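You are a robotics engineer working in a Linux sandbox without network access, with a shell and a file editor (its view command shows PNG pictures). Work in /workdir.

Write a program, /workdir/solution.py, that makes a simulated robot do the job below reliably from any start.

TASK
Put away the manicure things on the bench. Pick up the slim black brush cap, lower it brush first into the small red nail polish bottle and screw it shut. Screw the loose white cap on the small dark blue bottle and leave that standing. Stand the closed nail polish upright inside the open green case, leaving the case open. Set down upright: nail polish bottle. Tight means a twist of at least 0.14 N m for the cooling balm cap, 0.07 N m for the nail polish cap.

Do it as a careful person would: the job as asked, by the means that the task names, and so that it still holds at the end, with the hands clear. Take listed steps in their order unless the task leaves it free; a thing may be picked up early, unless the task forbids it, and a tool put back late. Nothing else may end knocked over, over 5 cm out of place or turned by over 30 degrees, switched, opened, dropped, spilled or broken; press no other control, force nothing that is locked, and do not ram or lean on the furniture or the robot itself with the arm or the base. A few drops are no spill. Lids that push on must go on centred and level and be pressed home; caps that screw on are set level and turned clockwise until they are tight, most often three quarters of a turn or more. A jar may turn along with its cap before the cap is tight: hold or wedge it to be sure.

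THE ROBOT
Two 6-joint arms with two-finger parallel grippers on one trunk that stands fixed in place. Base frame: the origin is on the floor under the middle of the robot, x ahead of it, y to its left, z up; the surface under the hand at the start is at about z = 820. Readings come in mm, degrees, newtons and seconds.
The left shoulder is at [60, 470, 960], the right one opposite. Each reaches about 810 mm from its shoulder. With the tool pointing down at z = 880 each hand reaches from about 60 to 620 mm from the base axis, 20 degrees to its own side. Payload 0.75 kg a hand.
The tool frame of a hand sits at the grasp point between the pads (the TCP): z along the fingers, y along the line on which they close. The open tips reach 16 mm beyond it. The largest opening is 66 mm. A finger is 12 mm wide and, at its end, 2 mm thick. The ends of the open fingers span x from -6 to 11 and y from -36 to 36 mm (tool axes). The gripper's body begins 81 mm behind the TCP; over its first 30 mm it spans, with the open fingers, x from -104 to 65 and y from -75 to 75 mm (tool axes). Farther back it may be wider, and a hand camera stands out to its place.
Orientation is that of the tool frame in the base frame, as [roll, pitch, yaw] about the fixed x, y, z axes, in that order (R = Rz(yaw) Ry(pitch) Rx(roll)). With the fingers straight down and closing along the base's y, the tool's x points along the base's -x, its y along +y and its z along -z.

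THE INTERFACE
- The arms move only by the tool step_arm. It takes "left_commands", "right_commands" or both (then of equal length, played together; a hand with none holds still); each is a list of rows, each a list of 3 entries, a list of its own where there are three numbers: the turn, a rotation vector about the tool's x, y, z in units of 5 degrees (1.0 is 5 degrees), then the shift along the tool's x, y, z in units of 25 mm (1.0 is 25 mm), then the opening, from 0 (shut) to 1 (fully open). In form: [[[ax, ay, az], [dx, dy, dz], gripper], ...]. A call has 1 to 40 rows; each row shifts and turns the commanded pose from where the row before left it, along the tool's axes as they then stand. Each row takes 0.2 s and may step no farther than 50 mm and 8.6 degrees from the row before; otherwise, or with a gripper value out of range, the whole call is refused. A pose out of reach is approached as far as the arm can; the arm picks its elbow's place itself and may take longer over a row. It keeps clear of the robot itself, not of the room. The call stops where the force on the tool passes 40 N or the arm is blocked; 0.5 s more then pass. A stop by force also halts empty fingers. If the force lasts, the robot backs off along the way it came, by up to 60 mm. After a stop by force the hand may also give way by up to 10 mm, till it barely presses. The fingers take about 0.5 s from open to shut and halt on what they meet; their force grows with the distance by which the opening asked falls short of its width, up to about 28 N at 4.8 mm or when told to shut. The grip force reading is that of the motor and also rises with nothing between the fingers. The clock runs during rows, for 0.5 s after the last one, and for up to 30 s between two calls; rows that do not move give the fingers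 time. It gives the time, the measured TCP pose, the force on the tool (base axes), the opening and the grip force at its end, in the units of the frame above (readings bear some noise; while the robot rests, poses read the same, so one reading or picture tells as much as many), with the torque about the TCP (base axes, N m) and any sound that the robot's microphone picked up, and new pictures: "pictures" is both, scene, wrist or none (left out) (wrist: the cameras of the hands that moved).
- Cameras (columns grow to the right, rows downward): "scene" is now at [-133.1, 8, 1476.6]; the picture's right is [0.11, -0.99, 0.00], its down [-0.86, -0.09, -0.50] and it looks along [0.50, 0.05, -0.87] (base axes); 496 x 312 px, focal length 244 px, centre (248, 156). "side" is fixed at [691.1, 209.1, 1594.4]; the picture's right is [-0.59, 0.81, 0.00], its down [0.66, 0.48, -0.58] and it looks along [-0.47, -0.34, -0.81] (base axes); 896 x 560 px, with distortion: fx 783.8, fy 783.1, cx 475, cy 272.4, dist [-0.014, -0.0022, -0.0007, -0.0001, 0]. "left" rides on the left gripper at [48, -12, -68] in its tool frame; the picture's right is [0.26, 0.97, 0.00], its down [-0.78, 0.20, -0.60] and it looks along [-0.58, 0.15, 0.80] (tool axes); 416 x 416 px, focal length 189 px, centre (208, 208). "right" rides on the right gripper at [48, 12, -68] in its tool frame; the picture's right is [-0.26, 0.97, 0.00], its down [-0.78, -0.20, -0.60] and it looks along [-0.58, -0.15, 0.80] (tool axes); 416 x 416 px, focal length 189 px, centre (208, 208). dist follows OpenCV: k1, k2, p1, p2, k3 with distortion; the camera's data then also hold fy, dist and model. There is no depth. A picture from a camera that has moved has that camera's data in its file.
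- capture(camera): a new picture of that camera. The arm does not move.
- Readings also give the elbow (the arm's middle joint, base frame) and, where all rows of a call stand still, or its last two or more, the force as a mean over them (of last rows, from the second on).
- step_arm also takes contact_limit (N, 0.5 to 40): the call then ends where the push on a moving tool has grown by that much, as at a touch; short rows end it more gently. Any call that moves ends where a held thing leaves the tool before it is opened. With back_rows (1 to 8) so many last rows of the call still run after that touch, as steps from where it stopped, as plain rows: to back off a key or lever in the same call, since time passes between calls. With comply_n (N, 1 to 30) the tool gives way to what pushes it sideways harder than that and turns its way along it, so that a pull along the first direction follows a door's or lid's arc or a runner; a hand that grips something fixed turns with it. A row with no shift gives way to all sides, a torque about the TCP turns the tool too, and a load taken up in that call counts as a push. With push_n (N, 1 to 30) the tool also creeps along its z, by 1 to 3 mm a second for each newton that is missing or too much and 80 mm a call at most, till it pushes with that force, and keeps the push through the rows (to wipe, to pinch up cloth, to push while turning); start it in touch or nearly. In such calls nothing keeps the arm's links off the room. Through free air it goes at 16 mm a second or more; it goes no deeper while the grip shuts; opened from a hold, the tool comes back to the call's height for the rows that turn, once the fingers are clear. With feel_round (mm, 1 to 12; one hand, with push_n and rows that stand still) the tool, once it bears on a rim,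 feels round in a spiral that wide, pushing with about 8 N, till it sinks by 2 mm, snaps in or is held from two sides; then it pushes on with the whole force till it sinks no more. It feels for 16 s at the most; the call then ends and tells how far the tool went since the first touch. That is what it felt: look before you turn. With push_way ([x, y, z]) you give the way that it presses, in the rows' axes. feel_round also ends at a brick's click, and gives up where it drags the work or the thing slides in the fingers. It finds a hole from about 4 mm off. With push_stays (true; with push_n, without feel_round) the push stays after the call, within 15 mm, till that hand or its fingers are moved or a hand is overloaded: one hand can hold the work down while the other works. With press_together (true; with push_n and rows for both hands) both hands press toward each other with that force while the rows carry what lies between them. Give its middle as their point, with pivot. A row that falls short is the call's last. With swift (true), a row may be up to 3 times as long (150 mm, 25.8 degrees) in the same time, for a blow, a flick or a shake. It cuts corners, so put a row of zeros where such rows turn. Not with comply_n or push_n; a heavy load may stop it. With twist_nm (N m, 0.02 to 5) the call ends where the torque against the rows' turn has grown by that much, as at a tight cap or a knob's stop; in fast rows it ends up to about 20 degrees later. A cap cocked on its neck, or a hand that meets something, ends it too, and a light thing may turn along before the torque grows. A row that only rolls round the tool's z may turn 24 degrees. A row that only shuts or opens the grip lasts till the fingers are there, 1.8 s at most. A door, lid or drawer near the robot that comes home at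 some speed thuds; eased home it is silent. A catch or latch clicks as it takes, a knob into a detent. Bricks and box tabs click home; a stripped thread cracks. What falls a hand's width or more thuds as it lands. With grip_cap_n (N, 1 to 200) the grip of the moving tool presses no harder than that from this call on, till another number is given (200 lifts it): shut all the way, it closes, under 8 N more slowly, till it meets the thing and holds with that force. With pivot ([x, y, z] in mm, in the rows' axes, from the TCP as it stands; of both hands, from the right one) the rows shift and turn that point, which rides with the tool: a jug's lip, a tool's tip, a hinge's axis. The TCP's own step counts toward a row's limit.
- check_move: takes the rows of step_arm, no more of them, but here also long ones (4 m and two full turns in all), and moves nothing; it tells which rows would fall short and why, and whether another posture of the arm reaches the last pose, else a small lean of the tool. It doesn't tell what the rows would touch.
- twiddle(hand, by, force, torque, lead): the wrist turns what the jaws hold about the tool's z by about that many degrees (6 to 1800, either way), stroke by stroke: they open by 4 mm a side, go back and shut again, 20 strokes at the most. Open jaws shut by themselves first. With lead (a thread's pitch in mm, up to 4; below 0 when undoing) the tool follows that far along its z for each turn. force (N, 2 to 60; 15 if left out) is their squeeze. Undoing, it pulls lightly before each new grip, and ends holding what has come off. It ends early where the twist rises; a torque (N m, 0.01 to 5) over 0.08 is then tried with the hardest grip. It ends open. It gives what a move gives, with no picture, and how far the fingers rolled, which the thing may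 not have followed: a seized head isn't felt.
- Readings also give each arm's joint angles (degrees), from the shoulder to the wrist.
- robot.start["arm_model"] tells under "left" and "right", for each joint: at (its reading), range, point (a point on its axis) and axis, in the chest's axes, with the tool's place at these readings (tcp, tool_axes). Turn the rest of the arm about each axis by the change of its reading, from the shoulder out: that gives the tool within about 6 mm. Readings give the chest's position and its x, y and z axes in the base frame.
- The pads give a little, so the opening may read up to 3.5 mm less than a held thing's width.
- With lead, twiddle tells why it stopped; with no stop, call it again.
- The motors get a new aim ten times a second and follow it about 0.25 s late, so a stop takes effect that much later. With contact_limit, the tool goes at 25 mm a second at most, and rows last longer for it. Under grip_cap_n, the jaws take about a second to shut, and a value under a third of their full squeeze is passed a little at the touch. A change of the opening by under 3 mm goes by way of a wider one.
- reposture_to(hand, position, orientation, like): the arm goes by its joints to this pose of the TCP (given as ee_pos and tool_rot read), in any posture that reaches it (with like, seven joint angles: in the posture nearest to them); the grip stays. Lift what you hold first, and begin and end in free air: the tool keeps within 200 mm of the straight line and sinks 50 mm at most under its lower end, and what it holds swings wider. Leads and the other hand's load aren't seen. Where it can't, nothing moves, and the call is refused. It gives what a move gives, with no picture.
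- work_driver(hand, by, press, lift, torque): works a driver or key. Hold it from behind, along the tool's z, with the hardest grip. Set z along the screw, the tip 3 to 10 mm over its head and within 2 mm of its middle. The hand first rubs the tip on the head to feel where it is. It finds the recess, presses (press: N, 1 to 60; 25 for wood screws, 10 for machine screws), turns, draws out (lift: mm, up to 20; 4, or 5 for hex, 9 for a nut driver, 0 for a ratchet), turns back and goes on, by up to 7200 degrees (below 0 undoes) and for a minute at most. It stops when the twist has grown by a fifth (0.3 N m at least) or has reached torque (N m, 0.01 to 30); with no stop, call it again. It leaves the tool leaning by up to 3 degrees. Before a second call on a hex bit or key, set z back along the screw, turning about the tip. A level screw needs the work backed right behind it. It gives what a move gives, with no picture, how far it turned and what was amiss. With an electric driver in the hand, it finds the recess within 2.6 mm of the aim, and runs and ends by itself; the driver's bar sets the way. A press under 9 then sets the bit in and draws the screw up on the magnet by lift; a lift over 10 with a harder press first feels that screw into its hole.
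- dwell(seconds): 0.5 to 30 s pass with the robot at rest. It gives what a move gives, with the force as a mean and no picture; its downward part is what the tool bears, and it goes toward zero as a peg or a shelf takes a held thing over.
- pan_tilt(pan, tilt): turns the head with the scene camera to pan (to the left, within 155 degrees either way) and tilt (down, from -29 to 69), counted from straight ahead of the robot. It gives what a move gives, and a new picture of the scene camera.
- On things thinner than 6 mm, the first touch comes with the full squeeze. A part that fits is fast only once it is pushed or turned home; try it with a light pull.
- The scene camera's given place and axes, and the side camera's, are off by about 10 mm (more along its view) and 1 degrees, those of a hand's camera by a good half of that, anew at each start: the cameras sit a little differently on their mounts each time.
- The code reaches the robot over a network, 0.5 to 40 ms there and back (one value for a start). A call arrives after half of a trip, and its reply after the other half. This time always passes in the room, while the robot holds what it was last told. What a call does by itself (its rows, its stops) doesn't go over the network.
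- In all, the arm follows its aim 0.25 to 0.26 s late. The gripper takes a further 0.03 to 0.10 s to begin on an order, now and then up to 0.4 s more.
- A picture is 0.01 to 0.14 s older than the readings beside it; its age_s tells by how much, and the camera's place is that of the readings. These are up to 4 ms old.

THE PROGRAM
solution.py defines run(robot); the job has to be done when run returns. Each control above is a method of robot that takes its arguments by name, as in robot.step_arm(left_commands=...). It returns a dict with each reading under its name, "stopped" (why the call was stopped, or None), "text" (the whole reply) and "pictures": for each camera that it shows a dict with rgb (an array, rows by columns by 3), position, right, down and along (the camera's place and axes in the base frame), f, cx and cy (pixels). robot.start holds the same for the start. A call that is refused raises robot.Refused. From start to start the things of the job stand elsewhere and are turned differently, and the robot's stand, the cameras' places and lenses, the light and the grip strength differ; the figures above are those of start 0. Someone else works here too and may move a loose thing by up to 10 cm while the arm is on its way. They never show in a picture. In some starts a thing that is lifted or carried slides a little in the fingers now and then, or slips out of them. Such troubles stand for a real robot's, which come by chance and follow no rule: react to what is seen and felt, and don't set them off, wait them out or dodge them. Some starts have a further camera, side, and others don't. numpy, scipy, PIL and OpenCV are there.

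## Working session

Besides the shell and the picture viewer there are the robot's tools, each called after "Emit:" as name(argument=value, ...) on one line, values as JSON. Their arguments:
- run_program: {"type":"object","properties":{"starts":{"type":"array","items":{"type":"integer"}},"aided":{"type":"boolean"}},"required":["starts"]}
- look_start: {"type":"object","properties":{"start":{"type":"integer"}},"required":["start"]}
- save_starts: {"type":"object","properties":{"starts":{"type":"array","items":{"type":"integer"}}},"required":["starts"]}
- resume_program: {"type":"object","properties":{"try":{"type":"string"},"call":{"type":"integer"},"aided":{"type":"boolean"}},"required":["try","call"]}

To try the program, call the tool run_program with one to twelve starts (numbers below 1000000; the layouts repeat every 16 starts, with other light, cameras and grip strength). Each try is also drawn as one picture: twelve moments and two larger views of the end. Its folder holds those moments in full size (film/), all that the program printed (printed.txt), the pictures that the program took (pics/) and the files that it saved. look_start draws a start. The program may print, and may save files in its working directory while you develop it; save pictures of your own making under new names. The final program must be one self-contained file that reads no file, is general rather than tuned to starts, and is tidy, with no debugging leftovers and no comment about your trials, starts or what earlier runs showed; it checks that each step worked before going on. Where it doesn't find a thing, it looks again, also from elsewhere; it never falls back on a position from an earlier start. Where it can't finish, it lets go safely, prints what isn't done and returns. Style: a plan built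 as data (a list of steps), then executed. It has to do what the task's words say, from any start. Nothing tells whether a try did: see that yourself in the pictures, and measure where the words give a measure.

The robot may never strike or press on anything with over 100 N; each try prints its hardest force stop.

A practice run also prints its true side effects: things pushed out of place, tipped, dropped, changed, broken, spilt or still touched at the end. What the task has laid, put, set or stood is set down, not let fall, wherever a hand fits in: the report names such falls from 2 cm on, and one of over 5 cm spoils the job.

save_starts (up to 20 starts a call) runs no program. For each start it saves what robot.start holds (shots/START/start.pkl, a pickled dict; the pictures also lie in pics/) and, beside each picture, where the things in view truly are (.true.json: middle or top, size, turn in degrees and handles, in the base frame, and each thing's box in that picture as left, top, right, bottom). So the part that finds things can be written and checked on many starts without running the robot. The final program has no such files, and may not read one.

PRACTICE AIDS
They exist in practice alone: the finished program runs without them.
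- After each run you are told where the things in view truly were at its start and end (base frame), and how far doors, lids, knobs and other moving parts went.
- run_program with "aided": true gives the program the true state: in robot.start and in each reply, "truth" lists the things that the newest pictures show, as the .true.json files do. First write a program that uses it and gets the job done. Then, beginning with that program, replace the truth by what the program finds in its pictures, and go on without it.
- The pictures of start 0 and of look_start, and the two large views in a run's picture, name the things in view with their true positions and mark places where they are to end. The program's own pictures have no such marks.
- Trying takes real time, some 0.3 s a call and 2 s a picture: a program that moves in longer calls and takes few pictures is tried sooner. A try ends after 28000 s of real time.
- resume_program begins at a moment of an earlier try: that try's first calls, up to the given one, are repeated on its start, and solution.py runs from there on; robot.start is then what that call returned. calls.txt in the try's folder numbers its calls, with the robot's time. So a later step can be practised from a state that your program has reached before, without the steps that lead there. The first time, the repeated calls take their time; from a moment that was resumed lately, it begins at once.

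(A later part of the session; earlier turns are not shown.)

```bash
cd /workdir; cat src/g_world.py src/h_hands.py
```

```text
# ------------------------------------------------------ what is on the bench

OPEN, CAPPED, SCREWED, TIGHT = range(4)
MOVED_WITHIN, FALLEN_WITHIN = 130.0, 300.0  # how far a thing is looked for that was moved, or has fallen
SLIDE = 14.0  # how far a carried thing may slide down unnoticed
PAD = 7.0  # how far beyond the TCP the fingers bear on a thing
PLAY, LEAST_PLAY = 18.0, 10.0  # how much wider than a thing the fingers open

# The hands' places for a look over the whole bench: x, y of the left, y of the right.
SURVEY = [(310, (70, -320)), (310, (200, -200)), (310, (330, -70)), (410, (330, -90)), (410, (90, -300))]


class Grip(collections.namedtuple("Grip", "height width square play", defaults=[False, PLAY])):
    """Where the fingers take a thing: the height on its axis, the width there, and whether it has flats."""

    @property
    def opening(self):
        return self.width + self.play


class Thing:
    """One of the job's things. It rests at a pose, or an arm holds it, or it is lost from sight.

    Shared are the heights of a low and a high grip, at which two hands can hold it at once.
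    It is awkward once no hand could get at it.
    """

    def __init__(self, name, shape, grip=None, shared=()):
        self.name, self.shape, self.grip = name, shape, grip
        self.shared = [grip._replace(height=height) for height in shared]
        self.home = self.rest = self.arm = self.in_hand = self.held_at = None
        self.lost, self.awkward = True, False

    @property
    def pose(self):
        return self.arm.pose @ self.in_hand if self.arm else self.rest

    @property
    def middle(self):
        return self.pose(self.shape.middle)

    @property
    def upright(self):
        return self.pose.R[2, 2] > 0.95

    @property
    def grips(self):
        return [self.grip]

    @property
    def held_crosswise(self):
        return bool(self.arm) and self.in_hand.R[2, 2] > -0.5

    def hand_to(self, arm, pose=None, grip=None):
        """Note that an arm holds it from now on, or that none does."""
        self.rest, self.held_at = pose or self.pose, grip or self.held_at
        self.arm, self.in_hand = arm, arm and arm.pose.inverse() @ self.rest


class Bottle(Thing):
    """A bottle, which takes in its cap once that is on. Seats are the heights of the cap's foot, loose and screwed."""

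    def __init__(self, name, shape, grip, shared, cap, seats, torque):
        super().__init__(name, shape, grip, shared)
        self.bare, self.cap, self.seats, self.torque = shape, cap, seats, torque
        self.reach_stage(OPEN)

    def reach_stage(self, stage):
        self.stage, self.seat = stage, self.seats[stage >= SCREWED]
        self.shape = self.bare.topped(self.cap.shape, self.seat) if stage > OPEN else self.bare
        self.cap_grip = self.cap.grip._replace(height=self.cap.grip.height + self.seat)

    @property
    def grips(self):
        return [self.grip] + [self.cap_grip] * (self.stage >= SCREWED)

    @property
    def held_by_cap(self):
        return bool(self.arm) and self.held_at.width == self.cap.grip.width

    def leave_cap(self):
        """Note that the hand holds only the cap, and that the bottle has to be looked for."""
        self.cap.hand_to(self.arm, self.pose @ Pose(UP * self.seat), self.cap.grip)
        self.hand_to(None)
        self.reach_stage(OPEN)
        self.lost = True


class World:
    """What is known about the bench and the things on it."""

    def __init__(self, rig):
        self.rig = rig
        brush = Thing("brush cap", BRUSH, Grip(45, 14.6), (33, 56))
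        cap = Thing("white cap", BALM_CAP, Grip(11, 22.9), (6, 14))
        self.polish = Bottle("nail polish", POLISH, Grip(16, 26.2, square=True), (12, 27), brush, (10.0, 8.0), 0.07)
        self.balm = Bottle("blue bottle", BALM, Grip(21, 31.2), (16, 31), cap, (56.3, 53.0), 0.14)
        self.case = Thing("green case", CASE)
        self.z, self.clutter, self.surveys = BENCH_ABOUT, None, 0

    @property
    def things(self):
        bottles = [self.polish, self.balm]
        return bottles + [bottle.cap for bottle in bottles if bottle.stage == OPEN] + [self.case]

    @property
    def placed(self):
        return [thing for thing in self.things if thing.pose]

    def load(self, arm):
        return next((thing for thing in self.things if thing.arm is arm), None)

    def body(self, arm):
        thing = self.load(arm)
        if not thing:
            return Body(max(arm.width, arm.grip))
        points = thing.pose(thing.shape.points[::5])
        return Body(arm.width, arm.pose.inverse()(np.vstack([points, points - UP * SLIDE])))

    def space(self, arm=None, without=(), more=()):
        """The obstacles, less some things; for an arm, with the other hand and less its own load."""
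        clouds = [thing.pose(thing.shape.points) for thing in self.placed
                  if thing not in without and not (arm and thing.arm is arm)]
        if arm:
            other = self.rig.other(arm)
            clouds.append(other.pose(Body(other.width).points))
        return Space(self.z, self.clutter, clouds + list(more))

    def look(self, arm):
        other = self.rig.other(arm)
        return self.rig.look(arm).behind([other.pose(finger(FINGER_BODY, side, other.width)) for side in (-1, 1)])

    def survey(self, arms):
        """Look over the bench with some hands, each time from other places."""
        views, tilted = [], turn([0, -20, 0]) @ DOWN
        shift = yaw(137 * self.surveys)[:, 0] * 30 * bool(self.surveys)
        self.surveys += 1
        for x, y in SURVEY:
            self.rig.move({arm: Pose(shift + [x, y[arm.side < 0], self.z + 210], tilted) for arm in arms}, 170, 2)
            views += [self.rig.look(arm) for arm in arms]
        return views

    def calibrate(self):
        """Fit the arms' errors to pictures from many postures, and find everything in the same pictures."""
        views, close = self.survey(self.rig.arms), []
        for roll, width in ((-100, FULL_OPEN), (0, 45), (100, FULL_OPEN)):
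            for arm in self.rig.arms:
                arm.grip = width
            self.rig.move({arm: arm.facing([350, 200 * arm.side, self.z + 160], roll=-arm.side * roll)
                           for arm in self.rig.arms}, 170, 2)
            close += [self.rig.look(arm) for arm in self.rig.arms]
        calibration = Calibration(self.rig.arms)
        for arm in self.rig.arms:
            calibration.find_mount(arm, [view for view in close if view.arm is arm])
        calibration.add(views + close, (28, 4))
        self.z = calibration.z
        views += close
        for _ in range(3):
            if all([self.search(thing, views, SEEN) for thing in self.things if thing.lost]):
                self.clutter = clutter_cells(views, self.z, self.things)
                return
            views += self.survey(self.rig.arms)
        raise Trouble("not all the things are to be seen")

    def views_of(self, thing, views):
        """The views, with whatever stands before the thing counted as hidden."""
        def nearer(view):
            return [other.pose(points) for other in self.placed for points, _ in other.shape.parts
                    if other is not thing and not other.lost
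                    and norm(other.pose(points.mean(0)) - view.camera.p) < norm(thing.middle - view.camera.p)]
        return [view.behind(nearer(view)) for view in views]

    def confirm(self, thing, views):
        """Fit a resting thing anew; it is lost if the views show it neither there nor nearby."""
        was, middle = thing.pose, thing.middle
        angles = (0, 180) if not thing.upright else (0, -30, 30) if thing.shape.period == 90 else (0,)
        starts = [Pose(middle, yaw(angle) @ was.R) @ Pose(-thing.shape.middle) for angle in angles]
        pose, score = best_fit(thing.shape, self.views_of(thing, views), starts, ON_BENCH)
        thing.rest, thing.lost = (was, True) if score < SEEN else (pose, False)
        if score < SURE:
            self.search(thing, views, max(SURE, score + 0.15), MOVED_WITHIN)
        if thing.lost or norm(thing.middle - middle) > 12 or thing.pose.R[:, 2] @ was.R[:, 2] < 0.8:
            raise Trouble(f"the {thing.name} is not as it was")
        return norm(thing.middle - middle)

    def confirm_held(self, thing, views):
        """Fit anew how a thing sits in the fingers: as it was gripped, or slid, unless the views show otherwise."""
        tool, views = thing.arm.pose, self.views_of(thing, views)
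        way = tool.R[:, 2] if thing.held_crosswise else -thing.pose.R[:, 2]
        room = np.clip(thing.shape.height - thing.in_hand.inverse()(UP * PAD)[2], 1, 36)
        starts = [thing.pose.shifted(way * slide) for slide in np.arange(0, room, 7)]
        pose, score = best_fit(thing.shape, views, starts, [3, 0.7, 5, 1, 5, 3], tool.R, tie=0.1)
        if score < 0.75 * SEEN or not thing.arm.holds(thing.held_at):
            raise Trouble(f"the {thing.name} can't be made out in the fingers")
        moved = pose(thing.shape.middle) - thing.middle
        slide = moved @ way * (abs(moved @ way) > 2.8)
        if abs((moved - slide * way) @ tool.R[:, 2]) < 2.8:
            plain = thing.pose.shifted(way * slide)
            pose = fit_shape(thing.shape, views, plain, [3, 0.7, 0, 1, 5, 3], (7, 4, 2), tool.R)[0]
            if norm(pose.p - plain.p) < 2.2 and angle_between(pose.R[:, 2], plain.R[:, 2]) < 6:
                aside = fit_shape(thing.shape, views, plain, [3, 0.5, 2, 0, 0, 0], (7, 4, 2), tool.R)[0].p - plain.p
                pose = plain.shifted(tool.R[:, 0] * np.clip(aside @ tool.R[:, 0], -2, 2))
        thing.hand_to(thing.arm, pose)

    def locate(self, shape, views, near, within):
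        """The pose and score of a shape that stands or lies near a pose, or anywhere."""
        standing = find(shape, views, self.z, False, near and near.p, within)
        if standing[1] >= SURE or shape is CASE:
            return standing
        return better(standing, find(shape, views, self.z, True, near and near.p, within))

    def recognise(self, bottle, views):
        """Tell anew whether a resting bottle has its cap on, by which of its two shapes fits the views better."""
        bare, capped = (self.locate(shape, views, bottle.pose, FALLEN_WITHIN)[1]
                        for shape in (bottle.bare, bottle.bare.topped(bottle.cap.shape, bottle.seat)))
        if bottle.stage > OPEN and bare > max(SURE, capped + 0.12):
            bottle.reach_stage(OPEN)
            bottle.cap.lost = True
        elif bottle.stage == OPEN and capped > max(SURE, bare + 0.05):
            bottle.reach_stage(CAPPED)

    def find_all(self, views):
        """Find anew whatever no hand holds."""
        for bottle in (self.polish, self.balm):
            if not bottle.arm and not bottle.cap.arm:
                self.recognise(bottle, views)
        for thing in self.things:
            if not thing.arm:
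                self.search(thing, views, *((SEEN, FALLEN_WITHIN) if thing.lost else (SURE, MOVED_WITHIN)))

    def search(self, thing, views, least, within=FALLEN_WITHIN):
        """Look for a thing in some views; tells whether it was found."""
        pose, score = self.locate(thing.shape, views, thing.pose, within)
        if score >= least:
            thing.rest, thing.lost = pose, False
            if thing.home is None or thing.upright and not thing.held_at:
                thing.home = pose.p
        return score >= least


# ------------------------------------------------------------ the hands' skills

STANDOFF = 60.0  # how far back along the fingers a hand looks before it goes in
LIFT = 28.0
LEANS = (0, 12, -12, 24, -24, 36, -36, 48, -48)
CROSSWISE = (90, -90, 102, -102, 114, -114)
SLANTING = (78, -78, 66, -66, 54, -54)

# An arm, where it takes a thing, and the tool's pose in the thing's frame.
Grasp = collections.namedtuple("Grasp", "arm grip tool")


def grasp_pose(grip, around, lean, depth=PAD):
    """The tool's pose on a thing: turned around its axis, leaning from it, the axis so deep in the fingers."""
    R = yaw(around) @ turn([0, lean, 0]) @ DOWN
    return Pose(UP * grip.height - depth * R[:, 2], R)


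def standing(place, cost=0.0):
    """Goals for a thing that is to stand at a place, turned any way."""
    return [(cost, Pose(place, yaw(angle))) for angle in range(0, 360, 15)]


def straightened(pose, place):
    return Pose(place, swing(pose.R[:, 2], UP) @ pose.R)


class Stop:
    """Costs of a hand's stop at a thing: it comes and goes along its fingers, or lifts the thing."""

    def __init__(self, arm, grip, space, lift=LIFT, unwound=False):
        self.arm, self.space, self.lift, self.unwound = arm, space, lift, unwound
        self.body = Body(grip.opening)

    def poses(self, pose):
        return [pose.shifted(UP * self.lift), pose.backed(STANDOFF), pose]

    def strain(self, pose):
        if pose.R[2, 2] > -0.5 or self.arm.chain.stretch(pose) < 10:
            return BLOCKED
        roll = self.arm.chain.sense * self.arm.joints_for(pose)[5]
        wish = (roll + ROLL_END) / 150 if self.unwound else 0.1 * abs(roll) / ROLL_END
        return max(map(self.arm.strain, self.poses(pose))) + wish

    def risk(self, pose):
        return max(self.space.risk(self.body, at) for at in self.poses(pose) + [pose.backed(STANDOFF / 2)])

    def best(self, goals, tool):
        """The cost of the best of some (cost, pose) goals for a thing so held, and the tool's pose there."""
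        return cheapest([(cost + self.strain(goal @ tool), goal @ tool) for cost, goal in goals], self.risk)


class Hands:
    """Moves that carry things about, each of them checked."""

    def __init__(self, rig, world):
        self.rig, self.world = rig, world

    def travel(self, arm, goal, speed=130.0):
        """Go to a pose by a way that is clear; a load is carried no higher than need be."""
        world, load = self.world, self.world.load(arm)
        space, body = world.space(arm), world.body(arm)
        if space.risk(body, arm.pose) >= BLOCKED:
            self.rig.move({arm: arm.pose.shifted(UP * LIFT) if load else arm.pose.backed(STANDOFF)}, 50)

        def raised(pose, level):
            pose = pose.shifted(UP * max(0, world.z + level - pose(body.points)[:, 2].min()))
            while arm.chain.stretch(pose) < 14 and pose.p[0] > 200:
                pose = pose.shifted(-5 * yaw(arm.heading(pose.p))[:, 0])
            return pose

        def way(level):
            aims, last = [], arm.pose
            for stop in (raised(last, level), raised(goal, level), goal):
                if norm(stop.p - last.p) + norm(turn_of(stop.R.T @ last.R)) > 3:
                    aims += arm.path_to(arm.joints_for(stop), speed, aims[-1] if aims else None)
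                    aims, last = aims + aims[-1:], stop
            return aims or [arm.aim]

        def risk(aims):
            risks = [space.risk(body, arm.tool_at(q), comfort=24) for q in aims]
            return max(risks) + 0.1 * sum(risks)

        liked = 120 if not load and norm((goal.p - arm.pose.p)[:2]) > 50 else 0
        ways = [(abs(level - liked) / 200, way(level)) for level in (0, 30, 55, 85, 120, 160, 200)]
        self.rig.play({arm: cheapest(ways, risk, np.inf)[1]}, 1)

    def park(self, arm):
        """Take a hand out of the other's way; a load stays upright."""
        place = np.array([290, 380 * arm.side, self.world.z + 200])
        if norm(arm.pose.p - place) > 25:
            kept = Pose(place, yaw(arm.heading(place) - arm.heading(arm.pose.p)) @ arm.pose.R)
            self.travel(arm, kept if self.world.load(arm) else arm.facing(place, 10), 160)

    def plan_pick(self, thing, goals, lift=LIFT, grips=None, leans=LEANS, lean_cost=0.6, unwound=False):
        """The best grasp from which a thing can reach one of its goals, if there is one."""
        grips = [grip._replace(play=play) for grip in grips or thing.grips for play in (PLAY, LEAST_PLAY)]
        space, options = self.world.space(without=[thing]), []
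        itself = Space(-np.inf, [[0, 0]], [thing.pose(thing.shape.points)])
        free = [arm for arm in self.rig.arms if not self.world.load(arm)]
        depths = (PAD,) if thing.upright else (PAD, PAD + 5)
        for arm, grip, lean, depth in itertools.product(free, grips, leans, depths):
            here = Stop(arm, grip, space, unwound=unwound and not goals)
            arounds = range(0, 360, 90 if grip.square and thing.upright else 15)
            tools = [grasp_pose(grip, around, lean, depth) for around in arounds]
            strains = [here.strain(thing.pose @ tool) for tool in tools]
            if min(strains) >= BLOCKED or itself.risk(here.body, thing.pose @ tools[0]) >= BLOCKED:
                continue
            cost = lean_cost * abs(abs(lean) - leans[0]) / 48 + (depth - PAD) / 5 + (PLAY - grip.play) / 4
            cost += Stop(arm, grip, space, lift, unwound).best(goals, tools[0])[0] if goals else 0
            options += [(cost + strain, (here, Grasp(arm, grip, tool))) for strain, tool in zip(strains, tools)]
        option = cheapest(options, lambda option: option[0].risk(thing.pose @ option[1].tool))[1]
        return option and option[1]

    def close_on(self, thing, grasp):
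        """From the standoff, go in to a thing and grip it."""
        arm, goal = grasp.arm, thing.pose @ grasp.tool
        self.rig.settle(arm, goal.backed(STANDOFF), 3, 8, tries=3)
        self.rig.settle(arm, goal.backed(9), 1.5, 3, speed=70, tries=4)
        self.rig.settle(arm, goal)
        self.rig.set_grip(arm, 0)
        if not -4.5 < arm.width - grasp.grip.width < 3.5:
            self.rig.set_grip(arm, grasp.grip.opening)
            self.rig.move({arm: goal.backed(STANDOFF)}, 60)
            thing.lost = not thing.arm
            raise Trouble(f"the fingers missed the {thing.name}")

    def take(self, thing, grasp):
        """Grip a resting thing."""
        if not grasp:
            thing.awkward = True
            raise Trouble(f"no hand can get at the {thing.name}")
        arm = grasp.arm
        self.park(self.rig.other(arm))
        arm.grip = grasp.grip.opening
        self.travel(arm, (thing.pose @ grasp.tool).backed(STANDOFF))
        for _ in range(3):
            if self.world.confirm(thing, [self.world.look(arm)]) < 2.5:
                break
            self.rig.move({arm: (thing.pose @ grasp.tool).backed(STANDOFF)}, 50)
        self.close_on(thing, grasp)
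        aside = arm.pose.inverse()(thing.pose(UP * grasp.grip.height))[1]
        thing.hand_to(arm, thing.pose.shifted(-aside * arm.pose.R[:, 1]), grasp.grip)

    def lift(self, thing, height=LIFT):
        arm = thing.arm
        self.rig.settle(arm, arm.pose.shifted(UP * height), 9, 5, tries=3)
        if not arm.holds(thing.held_at):
            raise Trouble(f"the {thing.name} did not stay in the fingers")

    def carry(self, thing, goals, lift=LIFT, unwound=False):
        """Bring a held thing over the best of its goals; gives that place."""
        arm = thing.arm
        self.park(self.rig.other(arm))
        stop = Stop(arm, thing.held_at, self.world.space(without=[thing]), lift, unwound)
        pose = stop.best(goals, thing.in_hand.inverse())[1]
        if not pose:
            thing.awkward = True
            raise Trouble(f"the hand can't bring the {thing.name} to its place")
        self.travel(arm, pose.shifted(UP * lift), 100)
        return pose(thing.in_hand.p)

    def hold_at(self, thing, place, within, height, askew=3.0, tries=9):
        """Hold a thing with its foot at a place, and upright if it leans by more than askew."""
        arm = thing.arm
        pose = straightened(thing.pose, place) @ thing.in_hand.inverse()
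        if angle_between(thing.pose.R[:, 2], UP) < askew or not arm.reaches(pose):
            pose = arm.pose.shifted(place - thing.pose.p)
        self.rig.settle(arm, pose, within, height, thing.in_hand.p, 40, tries)

    def sink(self, thing, place):
        """Bring a thing down to just over a place. In small steps no joint turns back, so it keeps to its line."""
        for _ in range(12):
            off = place - thing.pose.p
            if off[2] > -4.5 and norm(off[:2]) < 0.6:
                return
            rise = 9 if off[2] > -2.5 else np.clip(off[2] + 2.5, min(-3, off[2] / 2), -1)
            self.rig.shift(thing.arm, np.r_[off[:2], rise], thing.in_hand.p, speed=20)

    def lower(self, thing, place):
        """Lower a thing in small steps until something bears it; tells whether its foot is then at the place."""
        self.hold_at(thing, place + UP * 6, 1.5, 2.5, askew=5, tries=5)
        stalls = 0
        for _ in range(16):
            before = thing.pose.p
            self.rig.shift(thing.arm, np.r_[(place - before)[:2], -3.5 * (1 + stalls)], speed=20)
            stalls = (stalls + 1) * (before[2] - thing.pose.p[2] < 1.5)
            if stalls > (thing.pose.p[2] > place[2] + 2):
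                break
        self.rig.shift(thing.arm, np.zeros(3))
        return abs(thing.pose.p[2] - place[2]) < 5

    def release(self, thing, z):
        """Let go of a thing that stands on the level z, draw back and see that it stays."""
        arm = thing.arm
        thing.hand_to(None, straightened(thing.pose, np.r_[thing.middle[:2], z]))
        self.rig.set_grip(arm, thing.held_at.opening)
        self.rig.move({arm: arm.pose.backed(STANDOFF)}, 60)
        self.world.confirm(thing, [self.world.look(arm)])

    def bring(self, thing, goals, lift=LIFT, into=None):
        """Pick a thing up, unless it is held, and stand it at one of its goals, which may lie in another thing."""
        if not thing.arm:
            self.take(thing, self.plan_pick(thing, goals, lift))
            self.lift(thing)
        place = self.carry(thing, goals, lift)
        views = [self.world.look(thing.arm)]
        self.world.confirm_held(thing, views)
        if into:
            place = into.pose.inverse()(place)
            self.world.confirm(into, views)
            place = into.pose(place)
        self.lower(thing, place)
        self.release(thing, place[2])

    def plan_meeting(self, thing, grip, tools, turning):
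        """Where a hand holds a thing out to the other, and the best of some tool poses on it for that one."""
        arm, other = thing.arm, self.rig.other(thing.arm)
        own, theirs = Body(thing.held_at.opening), Body(grip.opening)
        space, options = self.world.space(without=[thing]), []
        palm = cKDTree(thing.in_hand.inverse()(PALM))
        tools = [tool for tool in tools if palm.query(tool(theirs.points))[0].min() > 10]
        for tilt, roll, tool in itertools.product((45,) if turning else (45, 57), range(0, 360, 15), tools):
            R = turn([-tilt * arm.side, 0, 0]) @ DOWN @ yaw(roll)
            askew = angle_between(R @ thing.in_hand.R @ tool.R[:, 2], [0, arm.side, -1])
            if askew > (10 if turning else 30):
                continue
            for x, y, height in itertools.product((320, 360), (0, -50, 50), (75, 110, 145, 180)):
                pose = Pose([x, y, self.world.z + height] - R @ thing.in_hand(UP * grip.height), R)
                wound = turning * (arm.chain.sense * arm.joints_for(pose)[5] + 180)
                cost = (height + wound + askew) / 150 + arm.strain(pose) + other.strain(pose @ thing.in_hand @ tool)
                options.append((cost, (pose, tool)))

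        def risk(option):
            pose, taking = option[0], option[0] @ thing.in_hand @ option[1]
            poses = [pose @ Pose(R=yaw(roll)) for roll in range(0, 360, 45)] if turning else [pose]
            return max([space.risk(own, at, 24) for at in poses]
                       + [space.risk(theirs, taking.backed(back), 24) for back in (0, STANDOFF)])

        option = cheapest(options, risk)[1]
        if not option:
            raise Trouble("there is no room for the hands to meet")
        return option

    def meet(self, thing, grip, tools, turning=False):
        """Hold a thing out to the other hand, which grips it too."""
        arm, other = thing.arm, self.rig.other(thing.arm)
        meeting, tool = self.plan_meeting(thing, grip, tools, turning)
        self.park(other)
        self.travel(arm, meeting, 100)
        other.grip = grip.opening
        self.travel(other, (thing.pose @ tool).backed(STANDOFF))
        self.world.confirm_held(thing, [self.world.look(arm), self.world.look(other)])
        self.close_on(thing, Grasp(other, grip, tool))
        thing.hand_to(other, grip=grip)

    def draw_back(self, arm):
        """Open a hand and draw it back along its fingers."""
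        self.rig.set_grip(arm, arm.width + PLAY)
        self.rig.move({arm: arm.pose.backed(STANDOFF)}, 70)

    def hand_over(self, thing):
        """Pass a thing that is held crosswise to the other hand, which takes it from its top."""
        arm, grip = thing.arm, max(thing.grips + thing.shared, key=lambda grip: grip.height)
        around = bearing(thing.in_hand.R[1])
        self.meet(thing, grip, [grasp_pose(grip, around + half, 0) for half in (0, 180)])
        self.draw_back(arm)

    def let_go(self, arm):
        """Lower what a hand holds to the bench, wherever it is, and open the fingers."""
        thing = self.world.load(arm)
        drop = thing.pose(thing.shape.points)[:, 2].min() - self.world.z
        with contextlib.suppress(Trouble):
            self.rig.settle(arm, arm.pose.shifted(-UP * drop), 5, 2, speed=25, tries=4)
        thing.hand_to(None)
        self.draw_back(arm)

    def watch(self, arm, point, subjects=()):
        """Bring a free hand to where its camera sees a point from the side, clear of a hand that turns over it."""
        world, body, options = self.world, Body(FULL_OPEN), []
        turning = sweep(CIRCLE, (75, 110), (112, 140), (112, 240)) + [*point[:2], world.z]
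        space, between = world.space(arm, more=[turning]), world.space(without=subjects).solids
        for lean, swerve, away, height in itertools.product((45, 28), (0, 22, -22, 44, -44), (140, 175, 210),
                                                            (70, 105, 140)):
            place = point[:2] - away * yaw(arm.heading(point) + swerve)[:2, 0]
            pose = Pose([*place, world.z + height], arm.facing(point, lean, swerve=swerve).R)
            options.append((away / 100 + height / 100 + arm.strain(pose), pose))

        def further(pose):
            line = subdivide([pose(arm.eye().p), point], 8)
            return space.risk(body, pose, comfort=24) + 3 * (between.query(line)[0].min() < 22)

        pose = cheapest(options, further)[1]
        if pose:
            arm.grip = FULL_OPEN
            self.travel(arm, pose, 160)
        return bool(pose)
```

```bash
cd /workdir; cat src/i_job.py src/j_plan.py
```

```text
# ------------------------------------------------------------------- the job

WORK_AREA = np.array(list(itertools.product(range(315, 480, 10), range(-330, 331, 10))), float)
NEAR_HOME = 30.0  # how far from its first place the blue bottle may be left
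CASE_FLOOR = np.array([0.0, -3.0, 3.0])
IDLE_TORQUE = 0.06  # what the wrist reads while it turns freely
# Where a cap feels for the neck, in tool axes.
NUDGES = [np.zeros(3)] + [1.4 * yaw(angle)[:, 0] for angle in (0, 180, 60, 240, 120, 300)]


class Job:
    """The steps of the job. Each does nothing if its aim is already reached."""

    def __init__(self, robot):
        self.rig = Rig(robot)
        self.world = World(self.rig)
        self.hands = Hands(self.rig, self.world)
        self.in_doubt = False

    def calibrate(self):
        if self.world.clutter is None:
            self.world.calibrate()

    def spots(self, thing, wish, count=3):
        """The best free spots of the bench for a thing, as (cost, place); wish gives each place's own cost."""
        room = self.world.space(without=[thing]).room(WORK_AREA) - thing.shape.radius
        places = np.c_[WORK_AREA, np.full(len(room), self.world.z)]
        costs = wish(places) + (np.maximum(0, 55 - room) / 25) ** 2 + BLOCKED * (room < 18)
        spots = []
        for i in np.argsort(costs):
            if len(spots) < count and all(norm(places[i] - place) > 25 for _, place in spots):
                spots.append((costs[i], places[i]))
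        return spots

    def goals(self, thing, wish):
        return [goal for cost, place in self.spots(thing, wish) for goal in standing(place, cost)]

    @staticmethod
    def upright_reach(arm, places, height):
        """The cost of reaching down to some places from this height over them."""
        spare = arm.chain.upper + arm.chain.fore - np.linalg.norm(
            places + UP * (height + arm.chain.hand) - arm.chain.shoulder, axis=-1)
        return (np.maximum(0, 30 - spare) / 20) ** 2 + BLOCKED * (spare < 12)

    @staticmethod
    def leaning_reach(arm, places):
        """The cost of reaching some places with a hand that may lean."""
        return (np.maximum(0, np.linalg.norm(places - arm.chain.shoulder, axis=-1) - 560) / 90) ** 2

    def turning_cost(self, arm, bottle, place):
        """The cost of a hand's turning a bottle's cap all round at a place."""
        space, body = self.world.space(without=[bottle, bottle.cap]), Body(bottle.cap.grip.opening)
        over = place + UP * (bottle.cap_grip.height + PAD)
        return (self.upright_reach(arm, place, bottle.cap_grip.height + PAD + STANDOFF)
                + max(space.risk(body, arm.facing(over, roll=roll)) for roll in range(0, 360, 30)))

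    def make_room(self, bottle):
        """Have a bottle stand where a hand can get its cap and turn it all round."""
        world, cap = self.world, bottle.cap
        if bottle.stage == TIGHT or bottle.held_by_cap:
            return
        extra = {arm: 0.0 for arm in self.rig.arms}
        if bottle.stage == OPEN:
            extra = {arm: BLOCKED * (cap.arm is not arm) if cap.arm else
                     min(3.0, self.upright_reach(arm, cap.pose.p, cap.grip.height + PAD + STANDOFF))
                     + norm(cap.pose.p - arm.chain.shoulder) / 100 for arm in extra}
        extra = {arm: cost - min(extra.values()) for arm, cost in extra.items()}
        here = bottle.pose.p
        staying = min(cost + self.turning_cost(arm, bottle, here) for arm, cost in extra.items())
        if bottle.arm:
            staying = np.inf
        if staying < 1.2:
            return
        spots = []
        for arm, cost in extra.items():
            def wish(places):
                far = np.linalg.norm(places - bottle.home, axis=1)
                return (far / 200 + 0.7 * (bottle is world.balm and far > NEAR_HOME)
                        + self.upright_reach(arm, places, bottle.cap_grip.height + PAD + STANDOFF))
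            spots += [(cost + own, self.turning_cost(arm, bottle, place), place)
                      for own, place in self.spots(bottle, wish, 8) if cost + own < BLOCKED]
        spots = sorted(spots, key=lambda spot: spot[0] + spot[1])[:3]
        if not spots:
            raise Trouble(f"there is no room for the {bottle.name}")
        if staying > spots[0][1] + 0.6:
            least = spots[0][0] + spots[0][1]
            self.hands.bring(bottle, [goal for a, b, place in spots for goal in standing(place, a + b - least)])

    def put_cap_on(self, bottle):
        """Pick up a bottle's cap and lower it onto the neck, watched by both hands' cameras."""
        world, hands, cap = self.world, self.hands, bottle.cap
        if bottle.stage > OPEN:
            return
        mouth = bottle.bare.height
        lift = mouth - bottle.seat + SLIDE + 8
        seats = standing(bottle.pose(UP * bottle.seat))
        if not cap.arm:
            hands.take(cap, hands.plan_pick(cap, seats, lift, lean_cost=6, unwound=True))
            hands.lift(cap)
        hands.carry(cap, seats, lift, unwound=True)
        arm, other = cap.arm, self.rig.other(cap.arm)
        world.confirm(bottle, [world.look(arm)])
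        eyes = [arm] + [other] * hands.watch(other, bottle.pose(UP * mouth), [bottle, cap])
        if not any(self.enter(bottle, eyes, nudge) for nudge in NUDGES):
            hands.lift(cap)
            raise Trouble(f"the {cap.name} does not find the neck")
        for height in np.arange(mouth - 13, bottle.seat + 7, -9):
            hands.hold_at(cap, bottle.pose(UP * height), 0.8, 3, askew=90, tries=4)
        seated = hands.lower(cap, bottle.pose(UP * bottle.seat))
        views = world.views_of(bottle, [world.look(eye) for eye in eyes])
        pose, score = fit_shape(bottle.bare, views, bottle.pose, ON_BENCH)
        seated = seated and score > SEEN and norm((pose.p - cap.pose.p)[:2]) < 3.5
        bottle.reach_stage(CAPPED)
        bottle.hand_to(arm, bottle.pose if seated else cap.pose @ Pose(-UP * bottle.seat), bottle.cap_grip)
        cap.hand_to(None)
        if not seated:
            self.try_thread(bottle, eyes)

    def enter(self, bottle, eyes, nudge):
        """Line a cap up over its bottle and lower it a little; tells whether it passed the neck's rim."""
        world, cap, arm = self.world, bottle.cap, bottle.cap.arm
        mouth = world.z + bottle.bare.height
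        for _ in range(4):
            views = [world.look(eye) for eye in eyes]
            if cap.pose.p[2] < mouth - 3:
                return True
            world.confirm_held(cap, views)
            world.confirm(bottle, views[:1])
            over = np.r_[(bottle.pose.p + arm.pose.R @ nudge)[:2], mouth]
            if norm((over - cap.pose.p)[:2]) < 0.9 and cap.pose.p[2] < mouth + 5:
                break
            self.hands.hold_at(cap, over + UP * 12, 3, 11, tries=3)
            self.hands.sink(cap, over)
        for depth in (4.5, 6.0):
            self.rig.shift(arm, over - UP * depth - cap.pose.p, speed=20)
            self.rig.pause(arm)
            if cap.pose.p[2] < mouth - 3:
                return True
        self.rig.shift(arm, UP * 14)
        return False

    def take_cap(self, bottle):
        """Grip the cap of a standing bottle straight from above, with the wrist unwound."""
        self.hands.take(bottle, self.hands.plan_pick(bottle, [], grips=[bottle.cap_grip], leans=[0], unwound=True))

    @staticmethod
    def well_gripped(bottle, arm):
        return arm.grip == 0 and abs(arm.width - bottle.cap_grip.width) < 2.5

    def coaxial(self, bottle, arm):
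        """Whether a hand holds a bottle's cap so that a roll of the wrist turns it cleanly."""
        held = arm.pose.inverse() @ bottle.pose
        pad = held(UP * bottle.cap_grip.height) - UP * PAD
        return (self.well_gripped(bottle, arm) and norm(pad[:2]) < 3 and abs(pad[2]) < 5
                and angle_between(held.R[:, 2], -UP) < 5)

    def screw(self, bottle):
        """Press the cap on and turn it clockwise as far as the wrist goes."""
        world, rig, hands = self.world, self.rig, self.hands
        if bottle.stage > CAPPED:
            return
        if bottle.arm and not (self.coaxial(bottle, bottle.arm) and bottle.arm.roll < -60):
            hands.release(bottle, world.z)
        if not bottle.arm:
            self.take_cap(bottle)
        arm, other = bottle.arm, rig.other(bottle.arm)
        eyes = [arm] + [other] * hands.watch(other, bottle.pose(UP * bottle.bare.height), [bottle])
        rig.twist(arm, ROLL_END - arm.roll, push_n=8, push_way=list(-arm.chain.forward(arm.aim).R[2]))
        bottle.hand_to(arm, straightened(bottle.pose, np.r_[bottle.pose.p[:2], world.z]))
        self.try_thread(bottle, eyes)

    def try_thread(self, bottle, eyes):
        """Lift a cap a little; its thread has taken if the bottle is seen to come along."""
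        below = straightened(bottle.pose, np.r_[bottle.pose.p[:2], self.world.z])
        self.hands.lift(bottle, 20)
        views = [self.world.look(eye) for eye in eyes]
        turns = [Pose(R=yaw(angle)) for angle in range(0, bottle.shape.period, 30)]
        stayed = best_fit(bottle.bare, views, [below @ t for t in turns], ON_BENCH)
        came = best_fit(bottle.bare, views, [bottle.pose @ t for t in turns], [3, 3, 3, 2, 2, 15])
        if came[1] < max(stayed[1], 0.75 * SEEN):
            bottle.leave_cap()
            self.hands.lift(bottle.cap, bottle.bare.height - bottle.seat + 10)
            raise Trouble(f"the thread of the {bottle.cap.name} did not take")
        bottle.hand_to(bottle.arm, came[0])
        bottle.reach_stage(SCREWED)

    def tighten(self, bottle):
        """Hold the bottle in one hand and turn the cap with the other until the torque says it is tight."""
        hands = self.hands
        if bottle.stage == TIGHT:
            return
        if not bottle.arm:
            self.take_cap(bottle)
            hands.lift(bottle)
        arm, holder = bottle.arm, self.rig.other(bottle.arm)
        arounds = range(0, 360, 90 if bottle.grip.square else 15)
        hands.meet(bottle, bottle.grip, [grasp_pose(bottle.grip, around, 90) for around in arounds], turning=True)
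        try:
            for _ in range(4):
                if not (self.coaxial(bottle, arm) and arm.roll < 70):
                    self.regrip(bottle)
                if self.turn_tight(bottle, arm):
                    bottle.reach_stage(TIGHT)
                    break
            else:
                raise Trouble(f"the {bottle.cap.name} did not get tight")
            if not self.well_gripped(bottle, arm):
                self.regrip(bottle)
        finally:
            if self.well_gripped(bottle, arm):
                bottle.hand_to(arm, grip=bottle.cap_grip)
            hands.draw_back(self.rig.other(bottle.arm))

    def turn_tight(self, bottle, arm):
        """Turn a cap in small steps until the torque stays at twice what is asked, or the fingers slip above that asked.

        The joint sticks and slips, so the torque is a mean over some steps. A cap that slips
        wanders out of the fingers, so the turning ends when they close in.
        """
        width, torques, firm, slipping = arm.width, [], 0, 0
        while arm.roll < ROLL_END - 2 and arm.width > width - 1.2 and len(torques) < 60 and firm < 3 and slipping < 18:
            self.rig.twist(arm, 2, rest=0)
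            torques.append(arm.torque - IDLE_TORQUE)
            load = sum(torques[-6:]) / 6 / bottle.torque
            firm, slipping = firm + (load > 2.1), slipping + (load > 1.2)
        return firm > 0 or slipping == 18

    def regrip(self, bottle):
        """While one hand holds a bottle crosswise, the other takes its cap anew with the wrist unwound."""
        rig, holder, arm = self.rig, bottle.arm, self.rig.other(bottle.arm)
        rig.set_grip(arm, bottle.cap_grip.opening)
        rig.move({arm: arm.pose.backed(25)}, 50)
        tools = [grasp_pose(bottle.cap_grip, around, 0) for around in range(0, 360, 10)]
        tool = min(tools, key=lambda tool: arm.strain(bottle.pose @ tool) * 30
                   + arm.chain.sense * arm.joints_for(bottle.pose @ tool)[5])
        rig.move({arm: (bottle.pose @ tool).backed(25)})
        self.world.confirm_held(bottle, [self.world.look(arm), self.world.look(holder)])
        rig.settle(arm, bottle.pose @ tool)
        rig.set_grip(arm, 0)
        if not self.well_gripped(bottle, arm):
            raise Trouble(f"the fingers missed the {bottle.cap.name}")

    def set_aside(self, bottle):
        """Stand a closed bottle on the bench, where the hand that reaches the case can get it."""
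        case = self.world.case
        if not bottle.arm:
            return
        arm = min(self.rig.arms, key=lambda arm: norm(case.pose.p - arm.chain.shoulder))
        self.hands.bring(bottle, self.goals(bottle, lambda places: (
            self.leaning_reach(arm, places) + self.upright_reach(bottle.arm, places, 120)
            + np.linalg.norm(places - case.pose.p, axis=1) / 300)))

    def put_back(self, bottle):
        """Stand a bottle where it stood at first."""
        home, arm = bottle.home, bottle.arm
        if bottle.held_by_cap:
            self.hands.bring(bottle, self.goals(bottle, lambda places: (
                self.upright_reach(arm, places, 130) + np.linalg.norm(places - home, axis=1) / 25)))
        if bottle.arm or norm((bottle.pose.p - home)[:2]) > NEAR_HOME:
            shifts = [(0, 0, 0)] + [yaw(angle)[:, 0] * 15 for angle in (120, 180, 240)]
            self.hands.bring(bottle, [goal for shift in shifts for goal in standing(home + shift, norm(shift) / 40)])

    def stowed(self, bottle):
        place = self.world.case.pose.inverse()(bottle.pose.p)
        return not bottle.arm and bottle.upright and abs(place[0]) < 36 and abs(place[1]) < 20

    def stow(self, bottle):
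        """Stand a bottle in the open case."""
        case = self.world.case
        if not self.stowed(bottle):
            self.hands.bring(bottle, standing(case.pose(CASE_FLOOR)), lift=36 + SLIDE + 8, into=case)
        if not self.stowed(bottle):
            raise Trouble(f"the {bottle.name} does not stand in the case")

    def look_over(self, bottle):
        """See that a bottle still stands as it was left."""
        self.clear_hands()
        self.world.confirm(bottle, best_views(self.world.survey(self.rig.arms), bottle.middle))

    def take_stock(self):
        """See what the hands still hold, and find what is lost. In doubt, empty them and look in any case."""
        world = self.world
        for arm in self.rig.arms:
            thing = world.load(arm)
            if thing and not arm.holds(thing.held_at):
                thing.hand_to(None)
                thing.lost = True
        if self.in_doubt:
            self.empty_hands(but=[world.polish.cap])
        for arms in ([arm for arm in self.rig.arms if not world.load(arm)], self.rig.arms):
            if arms and (self.in_doubt or any(thing.lost for thing in world.things)):
                self.in_doubt = False
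                for arm in sorted(self.rig.arms, key=lambda arm: arm.pose.p[2]):
                    self.hands.park(arm)
                world.find_all(world.survey(arms))
        for thing in world.things:
            if thing.lost:
                raise Trouble(f"the {thing.name} is nowhere to be seen")

    def set_down(self, thing):
        """Stand a held thing on a free spot near its first place."""
        self.hands.bring(thing, self.goals(thing, lambda places: (
            self.upright_reach(thing.arm, places, 130) + np.linalg.norm(places - thing.home, axis=1) / 200)))

    def empty_hands(self, but=()):
        """Set down what the hands hold. The brush cap won't stand, so it is best kept."""
        for thing in self.world.things:
            if thing.arm and thing not in but:
                with contextlib.suppress(Trouble):
                    self.set_down(thing)
                if thing.arm:
                    self.hands.let_go(thing.arm)

    def move_aside(self, thing):
        """Move a thing, standing or lying, to a roomy spot between the arms; tells whether a hand could get it."""
        hands = self.hands
        goals = self.goals(thing, lambda places: sum(self.leaning_reach(arm, places) for arm in self.rig.arms)
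                           + BLOCKED * (np.linalg.norm((places - thing.middle)[:, :2], axis=1) < 30))
        if not thing.arm:
            grasp = (hands.plan_pick(thing, goals) if thing.upright else
                     hands.plan_pick(thing, [], grips=thing.shared + thing.grips, leans=CROSSWISE + SLANTING))
            if not grasp:
                return False
            hands.take(thing, grasp)
            hands.lift(thing)
        if thing.pose.R[2, 2] > 0.5:
            hands.bring(thing, goals)
        else:
            lying = Pose(UP * thing.shape.radius, thing.pose.R) @ Pose(-thing.shape.middle)
            hands.carry(thing, [(cost, goal @ lying) for cost, goal in goals])
            hands.let_go(thing.arm)
        return True

    def free_up(self):
        """Move aside what no hand could get at, or else the nearest thing that crowds it."""
        things, brush = self.world.things, self.world.polish.cap
        for thing in things:
            if thing.awkward:
                self.empty_hands(but=[thing, brush])
                thing.awkward = False
                gaps = {other: norm(other.middle - thing.middle) for other in things
                        if other.grip and not (other is brush and brush.upright)}
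                any(self.move_aside(other) for other in sorted(gaps, key=gaps.get) if gaps[other] < 120)

    def right_fallen(self):
        """Pick up what lies on its side, and turn it upright by passing it to the other hand."""
        hands = self.hands
        for thing in self.world.things:
            if not thing.arm and not thing.upright:
                self.empty_hands()
                hands.take(thing, hands.plan_pick(thing, [], grips=thing.shared[:1], leans=CROSSWISE))
                hands.lift(thing)
            if thing.held_crosswise:
                hands.hand_over(thing)
                if isinstance(thing, Bottle):
                    self.set_down(thing)

    def clear_hands(self):
        """Set down whatever is still held, and take both hands away."""
        self.empty_hands()
        for arm in self.rig.arms:
            self.hands.park(arm)


# ------------------------------------------------------------------ the plan

TRIES_A_STEP, TRIES_IN_ALL = 6, 20

# Each step: what it does, the method that does it, and the bottles that it is about.
PLAN = [
    ("look over the bench", Job.calibrate),
    ("find the things", Job.take_stock),
    ("free up what no hand could get at", Job.free_up),
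    ("right what has fallen", Job.right_fallen),
    ("make room for the nail polish", Job.make_room, "polish"),
    ("lower the brush cap into the nail polish", Job.put_cap_on, "polish"),
    ("screw the brush cap on", Job.screw, "polish"),
    ("tighten the brush cap", Job.tighten, "polish"),
    ("set the nail polish down", Job.set_aside, "polish"),
    ("make room for the blue bottle", Job.make_room, "balm"),
    ("put the white cap on the blue bottle", Job.put_cap_on, "balm"),
    ("screw the white cap on", Job.screw, "balm"),
    ("tighten the white cap", Job.tighten, "balm"),
    ("leave the blue bottle standing in its place", Job.put_back, "balm"),
    ("stand the nail polish in the case", Job.stow, "polish"),
    ("see that the blue bottle still stands", Job.look_over, "balm"),
    ("take the hands away", Job.clear_hands),
]


def carry_out(job, plan):
    """Go through a plan, from its top again after any trouble; gives the steps that are left undone."""
    failures, done = collections.Counter(), 0
    while sum(failures.values()) < TRIES_IN_ALL and max(failures.values(), default=0) < TRIES_A_STEP:
        for index, (words, step, *bottles) in enumerate(plan):
            try:
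                step(job, *[getattr(job.world, name) for name in bottles])
            except Trouble as trouble:
                print(f"Could not {words}: {trouble}.")
                failures[index] += 1
                job.in_doubt = failures[index] % 2 == 0
                done = index if bottles else done
                break
        else:
            return []
    return plan[done:-1]


def run(robot):
    job = Job(robot)
    undone = carry_out(job, PLAN)
    if undone and job.world.clutter is not None:
        with contextlib.suppress(Trouble):
            job.clear_hands()
    print("Not done: " + "; ".join(step[0] for step in undone) + "." if undone else "The job is done.")
```

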